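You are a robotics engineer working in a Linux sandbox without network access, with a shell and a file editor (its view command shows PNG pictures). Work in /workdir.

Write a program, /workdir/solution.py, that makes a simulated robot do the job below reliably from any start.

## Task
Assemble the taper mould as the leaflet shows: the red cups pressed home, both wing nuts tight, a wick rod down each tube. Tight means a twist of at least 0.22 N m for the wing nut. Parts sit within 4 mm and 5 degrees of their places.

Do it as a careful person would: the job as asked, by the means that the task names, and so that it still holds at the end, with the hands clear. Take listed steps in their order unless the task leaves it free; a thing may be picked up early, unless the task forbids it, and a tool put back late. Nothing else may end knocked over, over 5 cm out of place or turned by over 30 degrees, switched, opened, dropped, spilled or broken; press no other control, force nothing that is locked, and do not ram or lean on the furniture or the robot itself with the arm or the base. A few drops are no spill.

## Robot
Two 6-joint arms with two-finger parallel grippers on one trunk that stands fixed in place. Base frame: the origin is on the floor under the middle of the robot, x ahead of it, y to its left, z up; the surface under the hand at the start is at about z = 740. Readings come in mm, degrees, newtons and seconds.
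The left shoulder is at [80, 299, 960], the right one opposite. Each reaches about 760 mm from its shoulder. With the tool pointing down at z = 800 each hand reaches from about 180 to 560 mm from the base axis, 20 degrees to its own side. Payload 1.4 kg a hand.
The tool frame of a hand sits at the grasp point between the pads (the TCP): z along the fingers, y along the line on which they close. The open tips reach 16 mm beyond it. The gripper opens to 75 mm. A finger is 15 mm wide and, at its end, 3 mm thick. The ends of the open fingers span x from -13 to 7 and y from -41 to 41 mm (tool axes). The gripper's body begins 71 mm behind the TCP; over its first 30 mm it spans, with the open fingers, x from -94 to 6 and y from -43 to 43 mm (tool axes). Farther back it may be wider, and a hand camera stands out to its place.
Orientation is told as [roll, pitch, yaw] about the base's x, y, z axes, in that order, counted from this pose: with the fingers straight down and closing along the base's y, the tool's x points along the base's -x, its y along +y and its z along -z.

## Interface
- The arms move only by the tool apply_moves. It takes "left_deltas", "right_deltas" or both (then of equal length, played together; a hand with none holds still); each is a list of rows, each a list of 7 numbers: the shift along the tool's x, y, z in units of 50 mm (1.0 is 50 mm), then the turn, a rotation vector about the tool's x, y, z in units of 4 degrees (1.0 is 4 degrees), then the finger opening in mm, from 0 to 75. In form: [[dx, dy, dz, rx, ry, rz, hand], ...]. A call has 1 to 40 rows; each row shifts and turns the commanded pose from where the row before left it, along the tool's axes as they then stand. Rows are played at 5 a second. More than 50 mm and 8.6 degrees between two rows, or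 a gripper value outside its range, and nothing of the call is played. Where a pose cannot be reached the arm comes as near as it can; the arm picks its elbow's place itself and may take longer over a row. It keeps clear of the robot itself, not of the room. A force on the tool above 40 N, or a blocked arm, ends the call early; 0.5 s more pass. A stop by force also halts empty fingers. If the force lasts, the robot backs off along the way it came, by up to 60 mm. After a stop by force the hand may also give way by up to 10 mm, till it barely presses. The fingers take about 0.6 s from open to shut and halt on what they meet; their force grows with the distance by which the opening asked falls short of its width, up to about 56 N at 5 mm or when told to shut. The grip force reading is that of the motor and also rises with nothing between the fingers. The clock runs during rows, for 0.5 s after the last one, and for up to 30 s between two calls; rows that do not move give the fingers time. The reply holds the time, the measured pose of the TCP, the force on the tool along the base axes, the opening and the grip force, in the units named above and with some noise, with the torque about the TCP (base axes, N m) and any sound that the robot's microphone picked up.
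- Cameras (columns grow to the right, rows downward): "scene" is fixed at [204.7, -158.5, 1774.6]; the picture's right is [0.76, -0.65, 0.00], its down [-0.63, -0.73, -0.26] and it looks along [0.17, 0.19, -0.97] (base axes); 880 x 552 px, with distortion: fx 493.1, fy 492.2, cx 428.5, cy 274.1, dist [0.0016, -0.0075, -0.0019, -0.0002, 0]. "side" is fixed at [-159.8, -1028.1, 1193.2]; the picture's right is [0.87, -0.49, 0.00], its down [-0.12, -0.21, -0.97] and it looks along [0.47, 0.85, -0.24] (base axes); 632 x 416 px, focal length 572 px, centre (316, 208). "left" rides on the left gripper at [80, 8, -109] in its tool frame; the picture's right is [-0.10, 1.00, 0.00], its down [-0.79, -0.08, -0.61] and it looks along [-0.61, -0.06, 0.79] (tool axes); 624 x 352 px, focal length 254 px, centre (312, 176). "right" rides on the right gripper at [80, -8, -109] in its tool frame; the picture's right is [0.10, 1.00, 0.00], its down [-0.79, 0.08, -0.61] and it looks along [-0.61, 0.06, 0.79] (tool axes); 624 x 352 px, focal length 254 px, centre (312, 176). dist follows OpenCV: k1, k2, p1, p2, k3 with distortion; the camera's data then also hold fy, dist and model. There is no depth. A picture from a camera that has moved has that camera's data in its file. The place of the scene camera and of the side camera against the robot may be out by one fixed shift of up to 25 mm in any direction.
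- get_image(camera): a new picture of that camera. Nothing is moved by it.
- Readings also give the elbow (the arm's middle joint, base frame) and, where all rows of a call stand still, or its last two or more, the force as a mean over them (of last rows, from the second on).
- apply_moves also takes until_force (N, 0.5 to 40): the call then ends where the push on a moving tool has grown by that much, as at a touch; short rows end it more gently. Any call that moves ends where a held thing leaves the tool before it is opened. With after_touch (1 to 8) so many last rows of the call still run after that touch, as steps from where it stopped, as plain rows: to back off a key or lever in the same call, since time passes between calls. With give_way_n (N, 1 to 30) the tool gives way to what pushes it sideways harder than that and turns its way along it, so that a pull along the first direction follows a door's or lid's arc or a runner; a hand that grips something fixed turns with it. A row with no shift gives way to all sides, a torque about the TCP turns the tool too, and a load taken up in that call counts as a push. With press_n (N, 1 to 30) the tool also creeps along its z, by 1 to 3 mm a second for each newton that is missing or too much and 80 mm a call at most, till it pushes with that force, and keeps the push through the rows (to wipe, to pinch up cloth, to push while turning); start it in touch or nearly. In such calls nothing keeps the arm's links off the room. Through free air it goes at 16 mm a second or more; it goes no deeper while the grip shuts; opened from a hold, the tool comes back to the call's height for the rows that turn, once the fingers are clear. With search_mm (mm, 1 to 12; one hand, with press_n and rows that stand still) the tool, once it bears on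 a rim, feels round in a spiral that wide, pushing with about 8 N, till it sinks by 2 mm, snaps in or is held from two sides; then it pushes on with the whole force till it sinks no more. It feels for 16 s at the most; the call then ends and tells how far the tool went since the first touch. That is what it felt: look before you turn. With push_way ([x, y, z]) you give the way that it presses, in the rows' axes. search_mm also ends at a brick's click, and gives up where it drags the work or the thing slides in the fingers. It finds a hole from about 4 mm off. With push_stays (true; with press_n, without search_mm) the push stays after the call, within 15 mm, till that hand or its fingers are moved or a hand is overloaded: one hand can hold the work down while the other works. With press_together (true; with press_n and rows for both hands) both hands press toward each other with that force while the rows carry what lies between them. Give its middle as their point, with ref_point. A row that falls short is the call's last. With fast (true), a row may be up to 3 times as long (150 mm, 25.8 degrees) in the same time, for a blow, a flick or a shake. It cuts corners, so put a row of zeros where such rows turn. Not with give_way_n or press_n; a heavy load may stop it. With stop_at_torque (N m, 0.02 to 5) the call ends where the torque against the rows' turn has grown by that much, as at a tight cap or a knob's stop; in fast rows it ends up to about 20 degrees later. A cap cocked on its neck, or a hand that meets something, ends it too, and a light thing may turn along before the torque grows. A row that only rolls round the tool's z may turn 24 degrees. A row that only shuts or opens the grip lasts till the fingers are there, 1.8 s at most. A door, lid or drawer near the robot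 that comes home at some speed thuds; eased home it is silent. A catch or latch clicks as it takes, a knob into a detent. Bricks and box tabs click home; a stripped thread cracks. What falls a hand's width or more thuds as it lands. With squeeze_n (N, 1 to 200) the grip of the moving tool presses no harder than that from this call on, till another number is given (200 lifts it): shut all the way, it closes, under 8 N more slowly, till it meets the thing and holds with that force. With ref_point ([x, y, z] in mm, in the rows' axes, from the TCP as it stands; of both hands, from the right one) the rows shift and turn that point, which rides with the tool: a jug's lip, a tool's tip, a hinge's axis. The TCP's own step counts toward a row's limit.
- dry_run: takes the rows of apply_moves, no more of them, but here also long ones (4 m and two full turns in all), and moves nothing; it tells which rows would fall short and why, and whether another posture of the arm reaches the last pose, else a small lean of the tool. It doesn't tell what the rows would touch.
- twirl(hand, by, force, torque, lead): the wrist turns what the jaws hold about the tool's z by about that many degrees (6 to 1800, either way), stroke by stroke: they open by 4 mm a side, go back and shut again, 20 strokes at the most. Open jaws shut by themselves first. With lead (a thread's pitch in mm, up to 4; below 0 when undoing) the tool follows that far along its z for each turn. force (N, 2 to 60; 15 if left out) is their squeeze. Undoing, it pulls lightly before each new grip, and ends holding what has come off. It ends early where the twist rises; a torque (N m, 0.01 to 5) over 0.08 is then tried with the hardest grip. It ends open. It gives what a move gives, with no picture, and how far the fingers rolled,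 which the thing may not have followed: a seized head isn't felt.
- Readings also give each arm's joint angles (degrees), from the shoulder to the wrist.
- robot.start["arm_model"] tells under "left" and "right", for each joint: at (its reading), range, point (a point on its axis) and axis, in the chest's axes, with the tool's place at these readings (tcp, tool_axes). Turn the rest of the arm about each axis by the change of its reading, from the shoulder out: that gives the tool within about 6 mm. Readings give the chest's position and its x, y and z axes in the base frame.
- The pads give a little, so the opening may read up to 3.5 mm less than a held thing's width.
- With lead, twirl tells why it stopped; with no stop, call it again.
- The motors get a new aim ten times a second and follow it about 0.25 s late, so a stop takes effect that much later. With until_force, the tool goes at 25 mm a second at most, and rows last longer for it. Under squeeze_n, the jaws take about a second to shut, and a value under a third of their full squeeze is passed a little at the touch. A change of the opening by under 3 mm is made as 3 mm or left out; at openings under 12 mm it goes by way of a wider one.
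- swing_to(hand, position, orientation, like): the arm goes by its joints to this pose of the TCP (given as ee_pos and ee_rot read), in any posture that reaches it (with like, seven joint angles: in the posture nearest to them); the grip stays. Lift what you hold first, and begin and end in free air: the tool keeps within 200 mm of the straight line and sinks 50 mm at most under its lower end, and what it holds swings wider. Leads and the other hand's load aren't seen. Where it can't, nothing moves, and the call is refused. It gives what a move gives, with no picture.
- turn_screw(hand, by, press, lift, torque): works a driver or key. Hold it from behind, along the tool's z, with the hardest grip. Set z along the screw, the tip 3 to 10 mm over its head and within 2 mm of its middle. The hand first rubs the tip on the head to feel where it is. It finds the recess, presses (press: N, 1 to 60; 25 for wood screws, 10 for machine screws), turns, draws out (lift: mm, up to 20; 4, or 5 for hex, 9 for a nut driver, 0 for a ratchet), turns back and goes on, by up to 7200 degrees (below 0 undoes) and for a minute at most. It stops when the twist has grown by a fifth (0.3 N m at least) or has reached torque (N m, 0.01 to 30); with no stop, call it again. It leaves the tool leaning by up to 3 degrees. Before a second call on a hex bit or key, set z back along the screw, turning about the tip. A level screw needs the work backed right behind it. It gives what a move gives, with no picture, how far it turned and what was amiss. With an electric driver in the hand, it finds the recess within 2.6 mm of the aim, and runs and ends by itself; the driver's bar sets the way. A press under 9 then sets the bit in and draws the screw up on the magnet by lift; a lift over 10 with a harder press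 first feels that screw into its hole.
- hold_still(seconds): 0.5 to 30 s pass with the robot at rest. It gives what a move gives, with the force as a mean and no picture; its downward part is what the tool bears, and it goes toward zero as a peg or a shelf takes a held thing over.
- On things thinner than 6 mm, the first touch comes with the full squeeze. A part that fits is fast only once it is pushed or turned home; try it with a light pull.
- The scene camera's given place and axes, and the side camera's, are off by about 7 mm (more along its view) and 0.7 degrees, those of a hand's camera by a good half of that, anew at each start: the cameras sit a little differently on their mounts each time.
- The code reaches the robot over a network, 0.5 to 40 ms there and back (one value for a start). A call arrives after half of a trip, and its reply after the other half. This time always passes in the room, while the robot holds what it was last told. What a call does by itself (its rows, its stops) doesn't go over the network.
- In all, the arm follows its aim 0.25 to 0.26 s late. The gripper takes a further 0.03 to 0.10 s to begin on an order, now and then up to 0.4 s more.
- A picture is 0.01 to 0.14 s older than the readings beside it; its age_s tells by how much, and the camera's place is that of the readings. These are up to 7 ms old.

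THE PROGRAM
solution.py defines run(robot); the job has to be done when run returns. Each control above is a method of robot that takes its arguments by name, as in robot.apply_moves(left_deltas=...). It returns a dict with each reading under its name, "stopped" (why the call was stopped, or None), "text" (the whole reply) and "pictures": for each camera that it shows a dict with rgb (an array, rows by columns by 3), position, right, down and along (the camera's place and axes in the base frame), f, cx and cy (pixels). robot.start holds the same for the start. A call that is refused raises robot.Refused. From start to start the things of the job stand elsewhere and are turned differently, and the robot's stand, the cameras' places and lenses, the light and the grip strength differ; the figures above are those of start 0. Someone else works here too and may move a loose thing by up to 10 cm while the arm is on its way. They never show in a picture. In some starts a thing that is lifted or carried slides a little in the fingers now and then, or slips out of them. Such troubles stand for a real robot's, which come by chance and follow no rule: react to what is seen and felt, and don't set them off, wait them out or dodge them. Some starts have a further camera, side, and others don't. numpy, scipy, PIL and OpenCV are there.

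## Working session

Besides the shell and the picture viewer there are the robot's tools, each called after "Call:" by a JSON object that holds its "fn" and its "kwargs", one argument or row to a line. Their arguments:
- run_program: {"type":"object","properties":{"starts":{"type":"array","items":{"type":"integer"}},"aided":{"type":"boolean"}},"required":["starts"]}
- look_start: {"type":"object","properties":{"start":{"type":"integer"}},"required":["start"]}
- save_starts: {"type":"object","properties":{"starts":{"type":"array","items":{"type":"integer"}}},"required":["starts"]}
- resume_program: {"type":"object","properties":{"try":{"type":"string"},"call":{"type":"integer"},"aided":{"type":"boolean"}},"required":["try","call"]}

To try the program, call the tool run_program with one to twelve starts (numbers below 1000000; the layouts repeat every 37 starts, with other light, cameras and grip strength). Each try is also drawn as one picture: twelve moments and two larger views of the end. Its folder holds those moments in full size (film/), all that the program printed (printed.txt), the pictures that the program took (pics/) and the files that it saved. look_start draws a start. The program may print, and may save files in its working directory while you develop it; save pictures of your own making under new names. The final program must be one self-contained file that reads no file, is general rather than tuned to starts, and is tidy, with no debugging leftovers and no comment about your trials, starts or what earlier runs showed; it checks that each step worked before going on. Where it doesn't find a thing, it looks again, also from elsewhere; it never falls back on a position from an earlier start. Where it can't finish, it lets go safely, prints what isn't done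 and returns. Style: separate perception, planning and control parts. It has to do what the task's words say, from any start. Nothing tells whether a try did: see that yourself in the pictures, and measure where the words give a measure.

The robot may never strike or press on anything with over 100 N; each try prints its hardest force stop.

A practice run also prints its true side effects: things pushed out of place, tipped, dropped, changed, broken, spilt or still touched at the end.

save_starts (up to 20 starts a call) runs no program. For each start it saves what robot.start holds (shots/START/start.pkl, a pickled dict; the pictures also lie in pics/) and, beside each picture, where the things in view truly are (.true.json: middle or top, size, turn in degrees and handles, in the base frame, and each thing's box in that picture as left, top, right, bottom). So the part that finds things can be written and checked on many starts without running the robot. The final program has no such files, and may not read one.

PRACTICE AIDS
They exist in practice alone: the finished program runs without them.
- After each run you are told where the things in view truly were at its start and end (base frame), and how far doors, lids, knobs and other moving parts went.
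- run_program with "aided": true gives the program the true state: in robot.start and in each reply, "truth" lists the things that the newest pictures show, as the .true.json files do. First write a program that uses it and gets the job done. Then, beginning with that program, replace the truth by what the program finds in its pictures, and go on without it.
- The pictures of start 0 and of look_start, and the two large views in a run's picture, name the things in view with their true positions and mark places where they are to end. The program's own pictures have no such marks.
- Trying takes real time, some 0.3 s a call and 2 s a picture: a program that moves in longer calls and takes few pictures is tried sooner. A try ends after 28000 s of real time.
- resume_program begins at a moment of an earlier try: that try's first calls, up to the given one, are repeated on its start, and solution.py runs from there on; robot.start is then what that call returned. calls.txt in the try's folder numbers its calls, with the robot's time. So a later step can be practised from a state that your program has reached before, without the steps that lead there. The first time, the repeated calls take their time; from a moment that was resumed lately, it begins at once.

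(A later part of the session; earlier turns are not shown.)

Call:
{"fn": "run_program", "kwargs": {
  "starts": [120,123,126,128,129,130,131,133,134,137,138,139],
  "aided": true
}}

```text
start 120: the program ran to its end; ended at 1794 s after 789 calls; force stops 0; side effects: none; picture: runs/028_start120/film.png
truly, at the start (base frame, mm): mould tube middle [563.0, 303.0, 794.0], turned 168.0 degrees; wick rod middle [414.0, -390.0, 810.0], turned -90.0 degrees; mould tube middle [417.0, 94.0, 794.0], turned 51.0 degrees; wick rod middle [484.0, -391.0, 810.0], turned -90.0 degrees; mould tube middle [501.0, 281.0, 794.0], turned -16.0 degrees; wick rod middle [554.0, -390.0, 810.0], turned -90.0 degrees; mould tube middle [370.0, 306.0, 794.0], turned 156.0 degrees; wick rod middle [626.0, -391.0, 810.0], turned -90.0 degrees; guide plate middle [637.0, -70.0, 771.0], turned -90.0 degrees; tip cup middle [329.0, -92.0, 756.0], turned 90.0 degrees; tip cup middle [390.0, 250.0, 768.0], turned 113.0 degrees; tip cup middle [538.0, 214.0, 768.0], turned 32.0 degrees; tip cup middle [665.0, 299.0, 768.0], turned -124.0 degrees; wing nut middle [582.0, -326.0, 760.0], turned -32.0 degrees; wing nut middle [521.0, -305.0, 760.0], turned -105.0 degrees
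truly, at the end (base frame, mm): mould tube middle [510.0, 8.0, 826.0], turned 135.0 degrees; wick rod middle [511.0, -44.0, 828.0], turned 0.0 degrees; mould tube middle [510.0, -148.0, 826.0], turned 26.0 degrees; wick rod middle [510.0, 8.0, 828.0], turned 0.0 degrees; mould tube middle [510.0, -96.0, 826.0], turned -92.0 degrees; wick rod middle [510.0, -96.0, 828.0], turned 0.0 degrees; mould tube middle [510.0, -45.0, 826.0], turned 65.0 degrees; wick rod middle [510.0, -147.0, 828.0], turned 0.0 degrees; guide plate middle [510.0, -70.0, 849.0], turned -90.0 degrees; tip cup middle [510.0, -148.0, 782.0], turned -117.0 degrees; tip cup middle [510.0, 8.0, 782.0], turned 86.0 degrees; tip cup middle [510.0, -44.0, 782.0], turned -33.0 degrees; tip cup middle [510.0, -96.0, 782.0], turned -162.0 degrees; wing nut middle [510.0, 62.0, 863.0], turned 41.0 degrees; wing nut middle [510.0, -202.0, 863.0], turned 81.0 degrees
done True

start 123: the program ran to its end; ended at 902 s after 699 calls; force stops 0; side effects: none; picture: runs/028_start123/film.png
truly, at the start (base frame, mm): mould tube middle [450.0, 209.0, 794.0], turned 29.0 degrees; wick rod middle [414.0, -440.0, 810.0], turned -90.0 degrees; mould tube middle [676.0, 85.0, 794.0], turned -88.0 degrees; wick rod middle [484.0, -441.0, 810.0], turned -90.0 degrees; mould tube middle [547.0, 82.0, 794.0], turned 146.0 degrees; wick rod middle [554.0, -440.0, 810.0], turned -90.0 degrees; mould tube middle [365.0, 110.0, 794.0], turned 172.0 degrees; wick rod middle [626.0, -441.0, 810.0], turned -90.0 degrees; guide plate middle [637.0, -120.0, 771.0], turned -90.0 degrees; tip cup middle [376.0, 37.0, 768.0], turned 33.0 degrees; tip cup middle [533.0, 253.0, 768.0], turned 106.0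 degrees; tip cup middle [407.0, -81.0, 768.0], turned -79.0 degrees; tip cup middle [665.0, 245.0, 768.0], turned -39.0 degrees; wing nut middle [418.0, -341.0, 760.0], turned -56.0 degrees; wing nut middle [422.0, -500.0, 757.0], turned -40.0 degrees; mould base middle [510.0, -120.0, 812.0], turned -90.0 degrees
truly, at the end (base frame, mm): mould tube middle [450.0, 209.0, 794.0], turned 29.0 degrees; wick rod middle [414.0, -440.0, 810.0], turned -90.0 degrees; mould tube middle [676.0, 85.0, 794.0], turned -88.0 degrees; wick rod middle [484.0, -441.0, 810.0], turned -90.0 degrees; mould tube middle [547.0, 82.0, 794.0], turned 146.0 degrees; wick rod middle [554.0, -440.0, 810.0], turned -90.0 degrees; mould tube middle [365.0, 110.0, 794.0], turned 172.0 degrees; wick rod middle [626.0, -440.0, 810.0], turned -90.0 degrees; guide plate middle [637.0, -120.0, 771.0], turned -90.0 degrees; tip cup middle [510.0, -198.0, 783.0], turned 88.0 degrees; tip cup middle [533.0, 253.0, 768.0], turned 106.0 degrees; tip cup middle [397.0, -76.0, 768.0], turned -44.0 degrees; tip cup middle [665.0, 245.0, 768.0], turned -39.0 degrees; wing nut middle [418.0, -341.0, 760.0], turned -56.0 degrees; wing nut middle [422.0, -500.0, 757.0], turned -41.0 degrees
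done False

start 126: the program ran to its end; ended at 1699 s after 766 calls; force stops 0; side effects: none; picture: runs/028_start126/film.png
truly, at the start (base frame, mm): mould tube middle [352.0, 411.0, 752.0], turned -176.0 degrees; wick rod middle [364.0, -340.0, 810.0], turned -90.0 degrees; mould tube middle [533.0, 407.0, 752.0], turned 180.0 degrees; wick rod middle [434.0, -341.0, 810.0], turned -90.0 degrees; mould tube middle [573.0, 183.0, 794.0], turned -2.0 degrees; wick rod middle [504.0, -340.0, 810.0], turned -90.0 degrees; mould tube middle [269.0, 198.0, 752.0], turned 88.0 degrees; wick rod middle [576.0, -340.0, 810.0], turned -90.0 degrees; guide plate middle [587.0, -20.0, 771.0], turned -90.0 degrees; tip cup middle [613.0, 347.0, 768.0], turned -107.0 degrees; tip cup middle [419.0, 337.0, 768.0], turned 178.0 degrees; tip cup middle [380.0, 202.0, 768.0], turned 121.0 degrees; tip cup middle [372.0, 82.0, 768.0], turned 131.0 degrees; wing nut middle [356.0, -256.0, 760.0], turned 24.0 degrees; wing nut middle [417.0, -225.0, 760.0], turned 52.0 degrees; mould base middle [460.0, -20.0, 812.0], turned -90.0 degrees
truly, at the end (base frame, mm): mould tube middle [460.0, 6.0, 826.0], turned 44.0 degrees; wick rod middle [460.0, -45.0, 828.0], turned 0.0 degrees; mould tube middle [460.0, -46.0, 826.0], turned -75.0 degrees; wick rod middle [460.0, 59.0, 828.0], turned 0.0 degrees; mould tube middle [460.0, 58.0, 826.0], turned -36.0 degrees; wick rod middle [461.0, 6.0, 828.0], turned 0.0 degrees; mould tube middle [460.0, -98.0, 826.0], turned 40.0 degrees; wick rod middle [460.0, -97.0, 828.0], turned 0.0 degrees; guide plate middle [461.0, -20.0, 849.0], turned -90.0 degrees; tip cup middle [460.0, -46.0, 782.0], turned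 -152.0 degrees; tip cup middle [460.0, 6.0, 782.0], turned 72.0 degrees; tip cup middle [460.0, 58.0, 782.0], turned 43.0 degrees; tip cup middle [460.0, -98.0, 782.0], turned 30.0 degrees; wing nut middle [460.0, 112.0, 863.0], turned 37.0 degrees; wing nut middle [460.0, -152.0, 863.0], turned -37.0 degrees
done True

start 128: the program ran to its end; ended at 880 s after 447 calls; force stops 0; side effects: none; picture: runs/028_start128/film.png
truly, at the start (base frame, mm): mould tube middle [436.0, -62.0, 794.0], turned 45.0 degrees; wick rod middle [414.0, -390.0, 810.0], turned -90.0 degrees; mould tube middle [495.0, 290.0, 794.0], turned 19.0 degrees; wick rod middle [484.0, -391.0, 810.0], turned -90.0 degrees; mould tube middle [492.0, 219.0, 794.0], turned -173.0 degrees; wick rod middle [554.0, -390.0, 810.0], turned -90.0 degrees; mould tube middle [675.0, 252.0, 794.0], turned -132.0 degrees; wick rod middle [626.0, -391.0, 810.0], turned -90.0 degrees; guide plate middle [637.0, -70.0, 771.0], turned -90.0 degrees; tip cup middle [447.0, 116.0, 768.0], turned -18.0 degrees; tip cup middle [395.0, 25.0, 768.0], turned 87.0 degrees; tip cup middle [363.0, 272.0, 768.0], turned -104.0 degrees; tip cup middle [425.0, 287.0, 768.0], turned 172.0 degrees; wing nut middle [613.0, -258.0, 760.0], turned 179.0 degrees; wing nut middle [412.0, -256.0, 760.0], turned -104.0 degrees
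truly, at the end (base frame, mm): mould tube middle [510.0, -148.0, 826.0], turned 45.0 degrees; wick rod middle [415.0, -389.0, 810.0], turned -90.0 degrees; mould tube middle [510.0, 8.0, 826.0], turned -18.0 degrees; wick rod middle [484.0, -391.0, 810.0], turned -90.0 degrees; mould tube middle [510.0, -45.0, 826.0], turned 126.0 degrees; wick rod middle [556.0, -391.0, 810.0], turned -90.0 degrees; mould tube middle [510.0, -96.0, 826.0], turned 151.0 degrees; wick rod middle [626.0, -391.0, 810.0], turned -90.0 degrees; guide plate middle [573.0, -69.0, 757.0], turned -90.0 degrees; tip cup middle [510.0, 8.0, 782.0], turned -61.0 degrees; tip cup middle [510.0, -148.0, 782.0], turned 85.0 degrees; tip cup middle [510.0, -44.0, 782.0], turned -145.0 degrees; tip cup middle [510.0, -96.0, 782.0], turned 73.0 degrees; wing nut middle [613.0, -258.0, 760.0], turned 179.0 degrees; wing nut middle [413.0, -256.0, 760.0], turned -104.0 degrees
done False

start 129: the program ran to its end; ended at 3001 s after 1404 calls; force stops 0; side effects: wick rod0 is still touched; picture: runs/028_start129/film.png
truly, at the start (base frame, mm): mould tube middle [386.0, 304.0, 794.0], turned -156.0 degrees; wick rod middle [414.0, -290.0, 810.0], turned -90.0 degrees; mould tube middle [521.0, 205.0, 794.0], turned -88.0 degrees; wick rod middle [484.0, -291.0, 810.0], turned -90.0 degrees; mould tube middle [610.0, 303.0, 794.0], turned 112.0 degrees; wick rod middle [554.0, -290.0, 810.0], turned -90.0 degrees; mould tube middle [586.0, 166.0, 794.0], turned 4.0 degrees; wick rod middle [626.0, -291.0, 810.0], turned -90.0 degrees; guide plate middle [637.0, 30.0, 771.0], turned -90.0 degrees; tip cup middle [458.0, 272.0, 768.0], turned -34.0 degrees; tip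 cup middle [430.0, 38.0, 768.0], turned -89.0 degrees; tip cup middle [535.0, 438.0, 756.0], turned -178.0 degrees; tip cup middle [405.0, 398.0, 768.0], turned -42.0 degrees; wing nut middle [535.0, -333.0, 760.0], turned -161.0 degrees; wing nut middle [505.0, -217.0, 760.0], turned -38.0 degrees; mould base middle [510.0, 30.0, 812.0], turned -90.0 degrees
truly, at the end (base frame, mm): mould tube middle [511.0, 108.0, 826.0], turned -173.0 degrees; wick rod middle [509.0, 5.0, 916.0], turned -180.0 degrees; mould tube middle [510.0, 56.0, 826.0], turned -148.0 degrees; wick rod middle [510.0, 107.0, 828.0], turned 180.0 degrees; mould tube middle [510.0, 4.0, 826.0], turned 81.0 degrees; wick rod middle [510.0, 57.0, 828.0], turned -180.0 degrees; mould tube middle [510.0, -48.0, 826.0], turned -57.0 degrees; wick rod middle [624.0, -291.0, 810.0], turned -90.0 degrees; guide plate middle [511.0, 30.0, 849.0], turned -90.0 degrees; tip cup middle [510.0, 4.0, 782.0], turned -57.0 degrees; tip cup middle [510.0, 108.0, 782.0], turned -130.0 degrees; tip cup middle [510.0, -48.0, 782.0], turned 79.0 degrees; tip cup middle [510.0, 56.0, 782.0], turned 175.0 degrees; wing nut middle [510.0, 162.0, 863.0], turned 50.0 degrees; wing nut middle [510.0, -102.0, 863.0], turned 100.0 degrees; mould base middle [510.0, 30.0, 812.0], turned -90.0 degrees
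RuntimeError('time cap')

start 130: the program ran to its end; ended at 1766 s after 785 calls; force stops 0; side effects: none; picture: runs/028_start130/film.png
truly, at the start (base frame, mm): mould tube middle [319.0, 161.0, 794.0], turned -28.0 degrees; wick rod middle [364.0, -440.0, 810.0], turned -90.0 degrees; mould tube middle [608.0, 212.0, 794.0], turned -40.0 degrees; wick rod middle [434.0, -441.0, 810.0], turned -90.0 degrees; mould tube middle [596.0, 313.0, 752.0], turned 1.0 degrees; wick rod middle [504.0, -440.0, 810.0], turned -90.0 degrees; mould tube middle [552.0, 159.0, 794.0], turned -80.0 degrees; wick rod middle [576.0, -440.0, 810.0], turned -90.0 degrees; guide plate middle [587.0, -120.0, 771.0], turned -90.0 degrees; tip cup middle [397.0, 192.0, 768.0], turned 42.0 degrees; tip cup middle [339.0, -33.0, 768.0], turned 83.0 degrees; tip cup middle [317.0, 94.0, 768.0], turned -178.0 degrees; tip cup middle [486.0, 291.0, 756.0], turned 178.0 degrees; wing nut middle [565.0, -509.0, 750.0], turned 101.0 degrees; wing nut middle [376.0, -364.0, 760.0], turned 38.0 degrees; green work board middle [470.0, -120.0, 769.0], turned -90.0 degrees
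truly, at the end (base frame, mm): mould tube middle [461.0, -198.0, 826.0], turned -58.0 degrees; wick rod middle [460.0, -41.0, 828.0], turned 0.0 degrees; mould tube middle [461.0, -94.0, 826.0], turned -99.0 degrees; wick rod middle [461.0, -93.0, 828.0], turned 0.0 degrees; mould tube middle [460.0, -146.0, 826.0], turned -135.0 degrees; wick rod middle [461.0, -146.0, 828.0], turned 0.0 degrees; mould tube middle [460.0, -42.0, 826.0], turned -110.0 degrees; wick rod middle [461.0, -197.0, 828.0], turned 0.0 degrees; guide plate middle [461.0, -120.0, 849.0], turned -90.0 degrees; tip cup middle [460.0, -42.0, 782.0], turned 13.0 degrees; tip cup middle [460.0, -94.0, 782.0], turned 65.0 degrees; tip cup middle [460.0, -198.0, 782.0], turned -107.0 degrees; tip cup middle [460.0, -146.0, 782.0], turned -3.0 degrees; wing nut middle [460.0, 12.0, 863.0], turned 34.0 degrees; wing nut middle [460.0, -252.0, 863.0], turned -111.0 degrees
done True

start 131: the program ran to its end; ended at 1742 s after 761 calls; force stops 0; side effects: none; picture: runs/028_start131/film.png
truly, at the start (base frame, mm): mould tube middle [431.0, 58.0, 794.0], turned -71.0 degrees; wick rod middle [414.0, -390.0, 810.0], turned -90.0 degrees; mould tube middle [421.0, 214.0, 794.0], turned 81.0 degrees; wick rod middle [484.0, -391.0, 810.0], turned -90.0 degrees; mould tube middle [395.0, 364.0, 752.0], turned -176.0 degrees; wick rod middle [554.0, -390.0, 810.0], turned -90.0 degrees; mould tube middle [401.0, 109.0, 794.0], turned 56.0 degrees; wick rod middle [626.0, -391.0, 810.0], turned -90.0 degrees; guide plate middle [637.0, -70.0, 771.0], turned -90.0 degrees; tip cup middle [391.0, -90.0, 768.0], turned 177.0 degrees; tip cup middle [553.0, 300.0, 768.0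], turned -168.0 degrees; tip cup middle [367.0, 196.0, 768.0], turned 80.0 degrees; tip cup middle [705.0, 173.0, 756.0], turned -94.0 degrees; wing nut middle [604.0, -456.0, 757.0], turned -48.0 degrees; wing nut middle [493.0, -275.0, 760.0], turned -56.0 degrees
truly, at the end (base frame, mm): mould tube middle [510.0, -148.0, 826.0], turned -102.0 degrees; wick rod middle [511.0, -44.0, 828.0], turned 0.0 degrees; mould tube middle [510.0, 8.0, 826.0], turned 54.0 degrees; wick rod middle [511.0, 9.0, 828.0], turned 0.0 degrees; mould tube middle [510.0, -96.0, 826.0], turned 14.0 degrees; wick rod middle [510.0, -96.0, 828.0], turned -1.0 degrees; mould tube middle [511.0, -44.0, 826.0], turned 41.0 degrees; wick rod middle [511.0, -148.0, 828.0], turned 0.0 degrees; guide plate middle [510.0, -70.0, 849.0], turned -90.0 degrees; tip cup middle [510.0, -148.0, 782.0], turned -142.0 degrees; tip cup middle [510.0, -44.0, 782.0], turned 158.0 degrees; tip cup middle [510.0, -96.0, 782.0], turned 41.0 degrees; tip cup middle [510.0, 8.0, 782.0], turned -176.0 degrees; wing nut middle [510.0, 62.0, 863.0], turned 23.0 degrees; wing nut middle [510.0, -202.0, 863.0], turned 71.0 degrees
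done True

start 133: the program ran to its end; ended at 1879 s after 808 calls; force stops 0; side effects: none; picture: runs/028_start133/film.png
truly, at the start (base frame, mm): mould tube middle [509.0, 218.0, 794.0], turned 173.0 degrees; wick rod middle [364.0, -290.0, 810.0], turned -90.0 degrees; mould tube middle [373.0, 210.0, 794.0], turned -107.0 degrees; wick rod middle [434.0, -291.0, 810.0], turned -90.0 degrees; mould tube middle [450.0, 257.0, 794.0], turned -74.0 degrees; wick rod middle [504.0, -290.0, 810.0], turned -90.0 degrees; mould tube middle [269.0, 180.0, 752.0], turned 90.0 degrees; wick rod middle [576.0, -290.0, 810.0], turned -90.0 degrees; guide plate middle [587.0, 30.0, 771.0], turned -90.0 degrees; tip cup middle [278.0, 358.0, 756.0], turned 95.0 degrees; tip cup middle [343.0, -12.0, 768.0], turned -159.0 degrees; tip cup middle [518.0, 317.0, 768.0], turned -107.0 degrees; tip cup middle [604.0, 237.0, 768.0], turned -13.0 degrees; wing nut middle [467.0, -178.0, 760.0], turned 149.0 degrees; wing nut middle [585.0, -201.0, 760.0], turned -136.0 degrees; mould base middle [460.0, 30.0, 812.0], turned -90.0 degrees
truly, at the end (base frame, mm): mould tube middle [460.0, -48.0, 826.0], turned 147.0 degrees; wick rod middle [459.0, 108.0, 828.0], turned 2.0 degrees; mould tube middle [460.0, 56.0, 826.0], turned -122.0 degrees; wick rod middle [460.0, 4.0, 828.0], turned 180.0 degrees; mould tube middle [460.0, 108.0, 826.0], turned -76.0 degrees; wick rod middle [460.0, 58.0, 828.0], turned 180.0 degrees; mould tube middle [460.0, 4.0, 826.0], turned -15.0 degrees; wick rod middle [459.0, -48.0, 828.0], turned 179.0 degrees; guide plate middle [460.0, 30.0, 849.0], turned -90.0 degrees; tip cup middle [460.0, -48.0, 782.0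], turned -153.0 degrees; tip cup middle [460.0, 108.0, 782.0], turned -159.0 degrees; tip cup middle [460.0, 56.0, 782.0], turned -127.0 degrees; tip cup middle [460.0, 4.0, 782.0], turned -18.0 degrees; wing nut middle [460.0, -102.0, 863.0], turned 102.0 degrees; wing nut middle [460.0, 162.0, 863.0], turned 56.0 degrees
done True

start 134: the program ran to its end; ended at 1298 s after 578 calls; force stops 0; side effects: none; picture: runs/028_start134/film.png
truly, at the start (base frame, mm): mould tube middle [668.0, 158.0, 794.0], turned 71.0 degrees; wick rod middle [414.0, -390.0, 810.0], turned -90.0 degrees; mould tube middle [369.0, 135.0, 794.0], turned -26.0 degrees; wick rod middle [484.0, -391.0, 810.0], turned -90.0 degrees; mould tube middle [465.0, 193.0, 794.0], turned -172.0 degrees; wick rod middle [554.0, -390.0, 810.0], turned -90.0 degrees; mould tube middle [318.0, 265.0, 752.0], turned -84.0 degrees; wick rod middle [626.0, -391.0, 810.0], turned -90.0 degrees; guide plate middle [637.0, -70.0, 771.0], turned -90.0 degrees; tip cup middle [420.0, 137.0, 768.0], turned -54.0 degrees; tip cup middle [639.0, 299.0, 768.0], turned -42.0 degrees; tip cup middle [579.0, 255.0, 768.0], turned 25.0 degrees; tip cup middle [569.0, 185.0, 768.0], turned -167.0 degrees; wing nut middle [511.0, -458.0, 752.0], turned 179.0 degrees; wing nut middle [513.0, -305.0, 760.0], turned -153.0 degrees; mould base middle [510.0, -70.0, 812.0], turned -90.0 degrees
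truly, at the end (base frame, mm): mould tube middle [510.0, -148.0, 826.0], turned 31.0 degrees; wick rod middle [415.0, -389.0, 810.0], turned -90.0 degrees; mould tube middle [510.0, -44.0, 826.0], turned -44.0 degrees; wick rod middle [484.0, -391.0, 810.0], turned -90.0 degrees; mould tube middle [510.0, 7.0, 826.0], turned 161.0 degrees; wick rod middle [556.0, -390.0, 810.0], turned -90.0 degrees; mould tube middle [510.0, -96.0, 826.0], turned 1.0 degrees; wick rod middle [624.0, -390.0, 810.0], turned -90.0 degrees; guide plate middle [579.0, -69.0, 757.0], turned -89.0 degrees; tip cup middle [510.0, -96.0, 782.0], turned -29.0 degrees; tip cup middle [510.0, -148.0, 782.0], turned -110.0 degrees; tip cup middle [510.0, -44.0, 782.0], turned 4.0 degrees; tip cup middle [510.0, 8.0, 782.0], turned 151.0 degrees; wing nut middle [511.0, -458.0, 752.0], turned 179.0 degrees; wing nut middle [513.0, -305.0, 760.0], turned -153.0 degrees
done False

start 137: the program ran to its end; ended at 1849 s after 814 calls; force stops 0; side effects: none; picture: runs/028_start137/film.png
truly, at the start (base frame, mm): mould tube middle [318.0, 52.0, 752.0], turned -80.0 degrees; wick rod middle [414.0, -290.0, 810.0], turned -90.0 degrees; mould tube middle [373.0, 361.0, 794.0], turned -121.0 degrees; wick rod middle [484.0, -291.0, 810.0], turned -90.0 degrees; mould tube middle [545.0, 270.0, 794.0], turned -96.0 degrees; wick rod middle [554.0, -290.0, 810.0], turned -90.0 degrees; mould tube middle [622.0, 232.0, 794.0], turned -134.0 degrees; wick rod middle [626.0, -291.0, 810.0], turned -90.0 degrees; guide plate middle [637.0, 30.0, 771.0], turned -90.0 degrees; tip cup middle [538.0, 219.0, 768.0], turned 115.0 degrees; tip cup middle [488.0, 381.0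, 768.0], turned 122.0 degrees; tip cup middle [438.0, 132.0, 768.0], turned 175.0 degrees; tip cup middle [412.0, 189.0, 768.0], turned 23.0 degrees; wing nut middle [403.0, -371.0, 747.0], turned -20.0 degrees; wing nut middle [444.0, -166.0, 760.0], turned -16.0 degrees; mould base middle [510.0, 30.0, 812.0], turned -90.0 degrees
truly, at the end (base frame, mm): mould tube middle [510.0, 4.0, 826.0], turned 43.0 degrees; wick rod middle [510.0, 4.0, 828.0], turned -180.0 degrees; mould tube middle [510.0, 107.0, 826.0], turned -122.0 degrees; wick rod middle [510.0, 57.0, 828.0], turned 180.0 degrees; mould tube middle [510.0, 55.0, 826.0], turned -127.0 degrees; wick rod middle [510.0, 107.0, 828.0], turned 180.0 degrees; mould tube middle [510.0, -48.0, 826.0], turned -146.0 degrees; wick rod middle [510.0, -47.0, 828.0], turned -177.0 degrees; guide plate middle [510.0, 29.0, 849.0], turned -90.0 degrees; tip cup middle [510.0, -48.0, 782.0], turned 64.0 degrees; tip cup middle [510.0, 56.0, 782.0], turned -42.0 degrees; tip cup middle [510.0, 108.0, 782.0], turned 130.0 degrees; tip cup middle [510.0, 4.0, 782.0], turned 12.0 degrees; wing nut middle [510.0, 162.0, 863.0], turned -128.0 degrees; wing nut middle [510.0, -102.0, 863.0], turned -78.0 degrees
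done True

start 138: the program ran to its end; ended at 1558 s after 677 calls; force stops 0; side effects: none; picture: runs/028_start138/film.png
truly, at the start (base frame, mm): mould tube middle [327.0, -29.0, 794.0], turned 136.0 degrees; wick rod middle [364.0, -440.0, 810.0], turned -90.0 degrees; mould tube middle [611.0, 96.0, 794.0], turned 71.0 degrees; wick rod middle [434.0, -441.0, 810.0], turned -90.0 degrees; mould tube middle [266.0, 195.0, 752.0], turned 88.0 degrees; wick rod middle [504.0, -440.0, 810.0], turned -90.0 degrees; mould tube middle [392.0, 162.0, 794.0], turned -105.0 degrees; wick rod middle [576.0, -440.0, 810.0], turned -90.0 degrees; guide plate middle [587.0, -120.0, 771.0], turned -90.0 degrees; tip cup middle [350.0, 253.0, 768.0], turned -44.0 degrees; tip cup middle [379.0, -141.0, 768.0], turned -27.0 degrees; tip cup middle [533.0, 58.0, 768.0], turned -166.0 degrees; tip cup middle [456.0, 251.0, 768.0], turned -44.0 degrees; wing nut middle [394.0, -374.0, 760.0], turned 73.0 degrees; wing nut middle [573.0, -517.0, 752.0], turned 89.0 degrees; mould base middle [460.0, -120.0, 812.0], turned -90.0 degrees
truly, at the end (base frame, mm): mould tube middle [460.0, -198.0, 826.0], turned 104.0 degrees; wick rod middle [460.0, -42.0, 828.0], turned 0.0 degrees; mould tube middle [460.0, -94.0, 826.0], turned 11.0 degrees; wick rod middle [460.0, -95.0, 828.0], turned 0.0 degrees; mould tube middle [460.0, -146.0, 826.0], turned 21.0 degrees; wick rod middle [461.0, -146.0, 828.0], turned 0.0 degrees; mould tube middle [460.0, -42.0, 826.0], turned -139.0 degrees; wick rod middle [460.0, -198.0, 828.0], turned 3.0 degrees; guide plate middle [460.0, -120.0, 849.0], turned -90.0 degrees; tip cup middle [460.0, -42.0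, 782.0], turned -109.0 degrees; tip cup middle [460.0, -94.0, 782.0], turned -32.0 degrees; tip cup middle [460.0, -198.0, 782.0], turned -178.0 degrees; tip cup middle [460.0, -146.0, 782.0], turned -94.0 degrees; wing nut middle [460.0, -252.0, 863.0], turned 85.0 degrees; wing nut middle [460.0, 12.0, 863.0], turned -67.0 degrees
done True

start 139: the program ran to its end; ended at 2640 s after 1153 calls; force stops 0; side effects: none; picture: runs/028_start139/film.png
truly, at the start (base frame, mm): mould tube middle [445.0, 213.0, 794.0], turned -15.0 degrees; wick rod middle [414.0, -390.0, 810.0], turned -90.0 degrees; mould tube middle [319.0, 219.0, 752.0], turned -90.0 degrees; wick rod middle [484.0, -391.0, 810.0], turned -90.0 degrees; mould tube middle [622.0, 352.0, 752.0], turned 0.0 degrees; wick rod middle [554.0, -390.0, 810.0], turned -90.0 degrees; mould tube middle [499.0, 307.0, 794.0], turned -94.0 degrees; wick rod middle [626.0, -391.0, 810.0], turned -90.0 degrees; guide plate middle [637.0, -70.0, 771.0], turned -90.0 degrees; tip cup middle [372.0, 152.0, 768.0], turned -18.0 degrees; tip cup middle [419.0, -96.0, 768.0], turned 52.0 degrees; tip cup middle [396.0, -11.0, 768.0], turned -76.0 degrees; tip cup middle [558.0, 129.0, 768.0], turned -9.0 degrees; wing nut middle [635.0, -279.0, 760.0], turned 117.0 degrees; wing nut middle [508.0, -281.0, 760.0], turned 12.0 degrees; mould base middle [510.0, -70.0, 812.0], turned -90.0 degrees
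truly, at the end (base frame, mm): mould tube middle [510.0, -96.0, 826.0], turned -66.0 degrees; wick rod middle [517.0, -44.0, 827.0], turned 0.0 degrees; mould tube middle [510.0, -148.0, 826.0], turned -45.0 degrees; wick rod middle [511.0, 9.0, 828.0], turned 0.0 degrees; mould tube middle [375.0, -235.0, 765.0], turned 62.0 degrees; wick rod middle [510.0, -96.0, 828.0], turned 0.0 degrees; mould tube middle [510.0, 8.0, 826.0], turned -131.0 degrees; wick rod middle [510.0, -148.0, 828.0], turned 0.0 degrees; guide plate middle [510.0, -70.0, 849.0], turned -90.0 degrees; tip cup middle [510.0, -96.0, 782.0], turned -27.0 degrees; tip cup middle [510.0, -148.0, 782.0], turned 85.0 degrees; tip cup middle [510.0, -44.0, 782.0], turned -104.0 degrees; tip cup middle [510.0, 8.0, 782.0], turned -78.0 degrees; wing nut middle [510.0, -202.0, 863.0], turned 176.0 degrees; wing nut middle [510.0, 62.0, 863.0], turned 34.0 degrees
done True
```

```bash
cd /workdir; ls; ls runs | tail -15; wc -l dev/src/*.py
```

```text
dev
pics
runs
shots
solution.py
start0
tmp
026_start143
026_start144
027_start115
028_start120
028_start123
028_start126
028_start128
028_start129
028_start130
028_start131
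028_start133
028_start134
028_start137
028_start138
028_start139
   126 dev/src/a_geometry.py
   191 dev/src/b_shapes.py
   163 dev/src/c_kinematics.py
   240 dev/src/d_edges.py
   106 dev/src/e_board.py
   405 dev/src/f_parts.py
   194 dev/src/g_workspace.py
   111 dev/src/h_clearance.py
   465 dev/src/i_plans.py
   223 dev/src/m_arm.py
   287 dev/src/n_hand.py
    71 dev/src/o_nuts.py
   212 dev/src/p_job.py
  2794 total
```

```bash
cd /workdir/dev; cat src/p_job.py
```

```text
# ======================================================================================================
# The job
# ======================================================================================================

# Where each hand looks first, for the left one: the TCP's place, then the tool's tilt and roll in degrees.
SURVEY = (((-60, 260, 960), 0, 0), ((-20, 300, 960), 0, -90), ((-20, 300, 950), 5, 80), ((-40, 60, 950), 10, 0),
          ((-20, 60, 940), 15, -60), ((-60, 0, 930), 25, 50), ((-40, 150, 920), 0, 10))
SEARCH_POINTS = np.stack(grid([-160, 0, 150, 280], [-450, -225, 0, 225, 450], [MAT_TOP]), 1)
CLOSE_LOOKS = [175, 220, 290]


class Job:
    def __init__(self, robot, board):
        self.robot, self.board, self.random = robot, board, np.random.default_rng(0)
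        self.workspace = Workspace(self.board, self.random)
        arms = {side: Arm(robot, side, self.board, self.random) for side in SIDES}
        self.planner = Planner(self.workspace, {side: arm.model for side, arm in arms.items()})
        self.hands = {side: Hand(arm, self.workspace, self.planner) for side, arm in arms.items()}
        self.unsurveyed = list(SIDES)

    def hand(self, side):
        """The hand of a side, with the other one out of its way."""
        for other in self.hands.values():
            if other.arm.side != side:
                other.park()
        return self.hands[side]

    def overview(self):
        for hand in self.hands.values():
            hand.park()
        view = View(self.robot.get_image(camera="scene")["pictures"]["scene"], invert(self.board))
        for hand in self.hands.values():
            arm = hand.arm
            view.hide(link_pieces(arm.model.shoulder(), chain(arm.joints)[0]), 4)
            view.hide([carry(arm.tool, piece) for piece in hand_pieces(arm.width) + camera_pieces(arm.model.seat())], 4)
        view.camera = fit_camera([view], board_edges, view.camera, spread(20, 1.5), (10, 6, 3, 3)).frame
        if self.workspace.prepare(view, "scene"):
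            self.workspace.take_in(view)

    def survey(self, side):
        hand, mirror = self.hand(side), SIDES[side]
        model = hand.arm.model
        for place, tilt, roll in SURVEY:
            place = np.array(place) * (1, mirror, 1)
            x, y, _ = place - pos(model.shoulder())
            rotation = about(EZ, np.arctan2(y, x)) @ about(EY, -tilt * DEG) @ about(EZ, mirror * roll * DEG)
            hand.travel(raised(model.solve(pose(rotation @ FINGERS_DOWN, place))[0], np.array(0.0)), WIDE_OPEN)
            hand.observe()

    def inspect(self, point, poorness, distances, but=None):
        """Looks at a point from the best side that a hand can get to, and gives the view."""
        side, joints = self.planner.viewpoint(point, poorness, self.workspace.screens(but), distances)
        if side is None:
            return None
        hand = self.hand(side)
        hand.travel(joints, WIDE_OPEN)
        return hand.observe()

    def examine(self, part):
        """Takes a close look at a part from some other side."""
        way = unit(EZ + 0.7 * heading(self.random.uniform(0, 2 * np.pi)))
        return self.inspect(part.middle, lambda ways: 6 * (1 - ways @ way), CLOSE_LOOKS, part)

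    def search(self, kind):
        """Looks for the missing parts of a kind: from high above, where one was last, then all over the table."""
        workspace = self.workspace
        last, workspace.sought = workspace.lost.pop(kind, MAT_TOP * EZ) * (1, 1, 0) + MAT_TOP * EZ, kind
        self.overview()
        for point in [last, *SEARCH_POINTS[np.argsort(norm(SEARCH_POINTS - last))]]:
            workspace.clearest(kind)
            if not workspace.missing(kind):
                break
            way = unit(EZ + 0.3 * heading(self.random.uniform(0, 2 * np.pi)))
            self.inspect(point, lambda ways: 12 * (1 - ways @ way), [270, 330])
        workspace.lost.pop(kind, None)
        workspace.sought = None

    def fetch(self, kind):
        """Takes the part of a kind that is easiest to go on with; a rod that has fallen comes first."""
        for other in KINDS:
            due = other in self.workspace.lost or (other is kind and not self.workspace.loose(kind))
            if due and self.workspace.missing(other):
                self.search(other)
        if not self.workspace.free_places(kind) or self.workspace.slack():
            return
        parts = self.workspace.clearest(kind)
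        if not parts:
            raise Interrupted(f"a {kind.name} is nowhere to be seen")
        fallen = [part for part in parts if kind is ROD and not stands(part, ROD)]
        taking = self.planner.plan_taking(fallen) if fallen else Taking()
        if not np.isfinite(taking.cost) and len(fallen) < len(parts):
            taking = self.planner.plan_taking([part for part in parts if part not in fallen])
        if not np.isfinite(taking.cost):
            self.examine(parts[self.random.integers(len(parts))])
            raise Interrupted(f"no way to take a {kind.name}")
        part = taking.part
        if kind is CUP and part.assurance < 0.5 and part.tilt > 20 * DEG:
            self.inspect(part.middle, lambda ways: 12 * (1 - abs(ways @ axis_of(part.frame))), CLOSE_LOOKS, part)
        else:
            self.hand(taking.side).take(taking)

    def put(self, hand):
        """Puts a held part into its place, or down for a new grip if it has to be or if this grip fails."""
        side, part = hand.arm.side, hand.part
        handicap = 4 * REGRIP_COST * max(hand.failures - (1 if part.kind in (CUP, TUBE, NUT) else 3), 0)
        putting = self.planner.plan_putting(side, part, hand.grip, handicap) if hand.failures < HOPELESS else Putting()
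        if not np.isfinite(putting.cost):
            hand.put_down(self.planner.plan_riddance(side, part, hand.grip))
        elif putting.place is None:
            hand.put_down(putting)
        else:
            hand.insert(putting)

    def press(self, cup):
        taking = self.planner.plan_pressing(self.workspace.mounted(TUBE).get(cup.place, cup))
        if not np.isfinite(taking.cost):
            raise Interrupted("no way to press the cup")
        self.hand(taking.side).press(taking, cup)

    def tighten(self, nut):
        turning = self.planner.plan_turning(nut)
        if not np.isfinite(turning.cost):
            raise Interrupted("no way to turn the nut")
        NutTurner(self.hand(turning.side), nut, turning).run()

    def take_out(self, part):
        """Takes a rod that only waits in a tube, or a part that sits awry."""
        part.fast = False
        taking = self.planner.plan_taking([part])
        if not np.isfinite(taking.cost):
            raise Interrupted(f"no way to take the {part.kind.name} out")
        self.hand(taking.side).take(taking)

    def step(self, kind):
        """Does the next thing for a kind of part."""
        holders, slack = [hand for hand in self.hands.values() if hand.part], self.workspace.slack()
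        unchecked = [part for part in self.workspace.mounted(kind).values() if not part.checked]
        awry = [part for part in unchecked if part.doubts > 1]
        if self.unsurveyed:
            self.survey(self.unsurveyed[0])
            del self.unsurveyed[0]
        elif holders:
            self.put(holders[0])
        elif awry:
            self.take_out(awry[0])
        elif unchecked:
            self.workspace.confirm(unchecked[0], self.examine(unchecked[0]))
        elif slack:
            {CUP: self.press, NUT: self.tighten, ROD: self.take_out}[slack[0].kind](slack[0])
        else:
            self.fetch(kind)

    def left(self, kind):
        """How many parts of a kind are still to do."""
        return kind.count - sum(part.checked and not part.slack for part in self.workspace.mounted(kind).values())

    def recover(self):
        for hand in self.hands.values():
            if not hand.parked:
                hand.recover()

    def mount(self, kind):
        """Mounts all parts of a kind, and gets clear after each mishap. Tells whether that was done."""
        steps, mishaps = 0, 0
        while self.left(kind) and steps < 40 + 20 * kind.count and mishaps < 20 + 6 * kind.count:
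            steps += 1
            try:
                self.step(kind)
            except Interrupted as mishap:
                print(f"Trying again: {mishap}.")
                mishaps += 1
                self.recover()
        return not self.left(kind)

    def begin(self):
        for hand in self.hands.values():
            hand.arm.anchor()
        self.overview()

    def end(self):
        """Leaves the hands empty and clear of the work."""
        for hand in sorted(self.hands.values(), key=lambda hand: hand.part is None):
            for _ in range(3):
                try:
                    if hand.part:
                        hand.put_down(self.planner.plan_riddance(hand.arm.side, hand.part, hand.grip))
                    hand.park()
                except Interrupted:
                    hand.recover()


def look_for_board(robot):
    for camera in ("scene", "scene", "left", "right"):
        board = find_board(robot.get_image(camera=camera)["pictures"][camera])
        if board is not None:
            return board
    return None


def run(robot):
    board = look_for_board(robot)
    if board is None:
        print("Nothing is done: the board with the mould is nowhere to be seen.")
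        return
    job = Job(robot, board)
    try:
        job.begin()
        all(job.mount(kind) for kind in ORDER)
    finally:
        job.end()
    undone = [f"{job.left(kind)} x {kind.name}" for kind in ORDER if job.left(kind)]
    print("Not done: " + ", ".join(undone) if undone else "The mould is assembled.")
```

```bash
cd /workdir/dev; cat lg.sh; W=190 ./lg.sh 028_start123 0 1000 'INTERR|!!|PUT|TAKE|let go|confirm|LOSE|SEARCH|took|RIDD|sunk|settled|held|press|PRESS' | head -120
```

```text
#!/bin/bash
# lg.sh run from to [pattern]
grep -E "${4:-sunk|pressed|settled|INTERR|!!|PUT|TAKE|let go|held|Error}" /workdir/runs/$1/log.txt | sed -E 's/cpu[0-9.]+ //; s/ M \[[^]]*\]//; s/ tyaw -?[0-9]+//; s/ n=[0-9]+//; s/ +/ /g; s/\[ /[/g' | awk -v a=$2 -v b=$3 '$1>=a && $1<=b' | cut -c1-${W:-165}
 45 74 LOSE tube [37. 201.5 794. ] tilt 0 err [0. -0.5 0. ] ttilt 0
 50 79 TAKE right cup [-103. 38.5 768.2] tilt 0 err [0. -0.5 0.2] ttilt 0 cost 0.3 slant 0 open 48
 60 92 settled [-0.7 -0.3 0.1] tcp [-104.5 38.8 799. ] sl 0 F [0.6 0.6 1. ] w 47.9 g 0
 61 96 sunk [-1.8 1.7 9.9] tcp [-105.4 40.7 791.9] sl 1 F [-0.7 -0.5 4. ] w 47.9 g 0
 63 100 LOSE cup [-102.9 39.7 768. ] tilt 0 err [8.1 -6.3 -2. ] ttilt 12
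 63 100 INTERR Trying again: the fingers shut to 4.5 mm on the cup.
 65 103 TAKE right cup [-133.8 156.7 767.9] tilt 0 err [0.2 -0.3 -0.1] ttilt 0 cost 0.4 slant 0 open 48
 76 113 settled [0.5 -0.2 -1.2] tcp [-134.1 156.1 797.7] sl 0 F [1.2 1.5 0.3] w 47.6 g 0
 77 116 sunk [-1.9 3.6 7.6] tcp [-136.5 159.6 789.4] sl 1 F [-2. -1.3 2.4] w 47.6 g 0
 78 118 took tcp [-136. 163.1 790.3] sl 2 F [0. 1.8 2.1] w 29.4 g 3
 83 123 PUT 0 cost 0.3 [0. -78. 782.] slant 12
 85 126 look10 r 132/215 s22 m[0.8 -0. 0.4] hf 60/91 s6 d[-0.9 -1. -0. 1.5 0.7 0.1] held cup [0.4 -76.7 795.4] tilt 1 err [-1.6 11.3 -3.6] ttilt 11
 89 135 settled [0.2 -0.1 0.5] tcp [-3.6 -81.5 820.7] sl 11 F [-2.4 -0.8 0.2] w 25.5 g 6
 90 135 look11 r 131/221 s33 m[1.6 -0.1 0.5] hf 52/91 s3 d[-0.6 -0.7 0.1 1.2 0.8 -0. ] held cup [1.1 -78.2 798.1] tilt 0 err [-3.9 9.8 -3.9] ttilt 11
 94 144 settled [-1.3 -0.8 -0.5] tcp [-4.9 -82. 819.7] sl 12 F [-0.9 -0.5 -0.3] w 25.5 g 6
 99 150 sunk [-0.8 0.1 5.3] tcp [-4.4 -81.3 810.5] sl 11 F [-3. -1.2 0. ] w 25.5 g 6
 101 160 sunk [1.2 2.7 4.5] tcp [-2.7 -78.7 809.6] sl 11 F [1.1 0.7 1.8] w 25.5 g 6
 102 160 look12 r 101/195 s17 m[1. -0. 0.5] hf 55/89 s5 d[-2.2 -0.6 -0.3 0.6 0.4 0. ] held cup [1.8 -75.4 787. ] tilt 0 err [-4.2 11.6 -4. ] ttilt 9
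 108 174 !! stopped in row 8 (right hand): the arm was blocked; the commanded pose is now the measured one
 108 174 pressed tcp [-10. -77.6 795. ] sl 12 F [-3.9 -1.4 4.4] w 20.2 g 45
 109 175 let go cup [-6.9 -73.9 771.8] tilt 2 err [-7.9 5.1 -10.2] ttilt 1 tcp [-8.5 -75.7 785.1] sl 12 F [1.4 0.8 2.3] w 42.0 g 0
 111 176 confirm cup yaw 45 ev 0.86 0.77 0.09 cup [0. -78. 782.] tilt 0 err [0. 0. 0.] ttilt 0
 111 176 TAKE right cup [0. -78. 782.] tilt 0 err [0. 0. 0.] ttilt 0 cost 0.3 slant 0 open 48
 118 184 settled [0.9 -0.3 0.6] tcp [-0. -78.7 813.6] sl 0 F [-0.4 -0.7 0. ] w 48.2 g 0
 119 187 sunk [0.7 -0.5 7.4] tcp [-0.2 -79. 803.4] sl 0 F [2.4 0.2 4.7] w 48.2 g 1
 121 192 INTERR Trying again: the fingers shut to 4.5 mm on the cup.
 590 745 LOSE plate [127. 0. 771.] tilt 0 err [0. 0. 0.] ttilt 0
 590 745 confirm cup yaw 45 ev 1.00 0.72 0.27 cup [0. -78. 782.] tilt 0 err [0. 0. -1.] ttilt 0
 590 745 TAKE right cup [0. -78. 782.] tilt 0 err [0. 0. -1.] ttilt 0 cost 0.3 slant 0 open 48
 598 757 settled [-1.2 -0.6 -1.1] tcp [-2. -79.1 811.9] sl 0 F [-0.1 -1. 0.2] w 48.2 g 0
 599 760 sunk [0.8 3.2 7.1] tcp [-0.1 -75.5 803.1] sl 1 F [-0.2 0.1 2.9] w 48.2 g 0
 601 765 INTERR Trying again: the fingers shut to 5.3 mm on the cup.
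 670 854 confirm cup yaw 45 ev 1.00 0.73 0.21 cup [0. -78. 782.] tilt 0 err [0. 0. -1.] ttilt 0
 670 854 TAKE right cup [0. -78. 782.] tilt 0 err [0. 0. -1.] ttilt 0 cost 0.3 slant 0 open 48
 676 863 settled [-0.1 -0.4 -0.7] tcp [-0.9 -78.8 812.3] sl 0 F [-1.5 -1.1 0.7] w 47.9 g 0
 677 866 sunk [0.7 2. 6.9] tcp [-0.2 -76.6 802.9] sl 1 F [-0.6 1.2 3.5] w 47.9 g 0
 679 870 INTERR Trying again: the fingers shut to 5.6 mm on the cup.
 698 895 confirm cup yaw 45 ev 1.00 0.70 0.27 cup [0. -78. 782.] tilt 0 err [0. 0. -1.] ttilt 0
```

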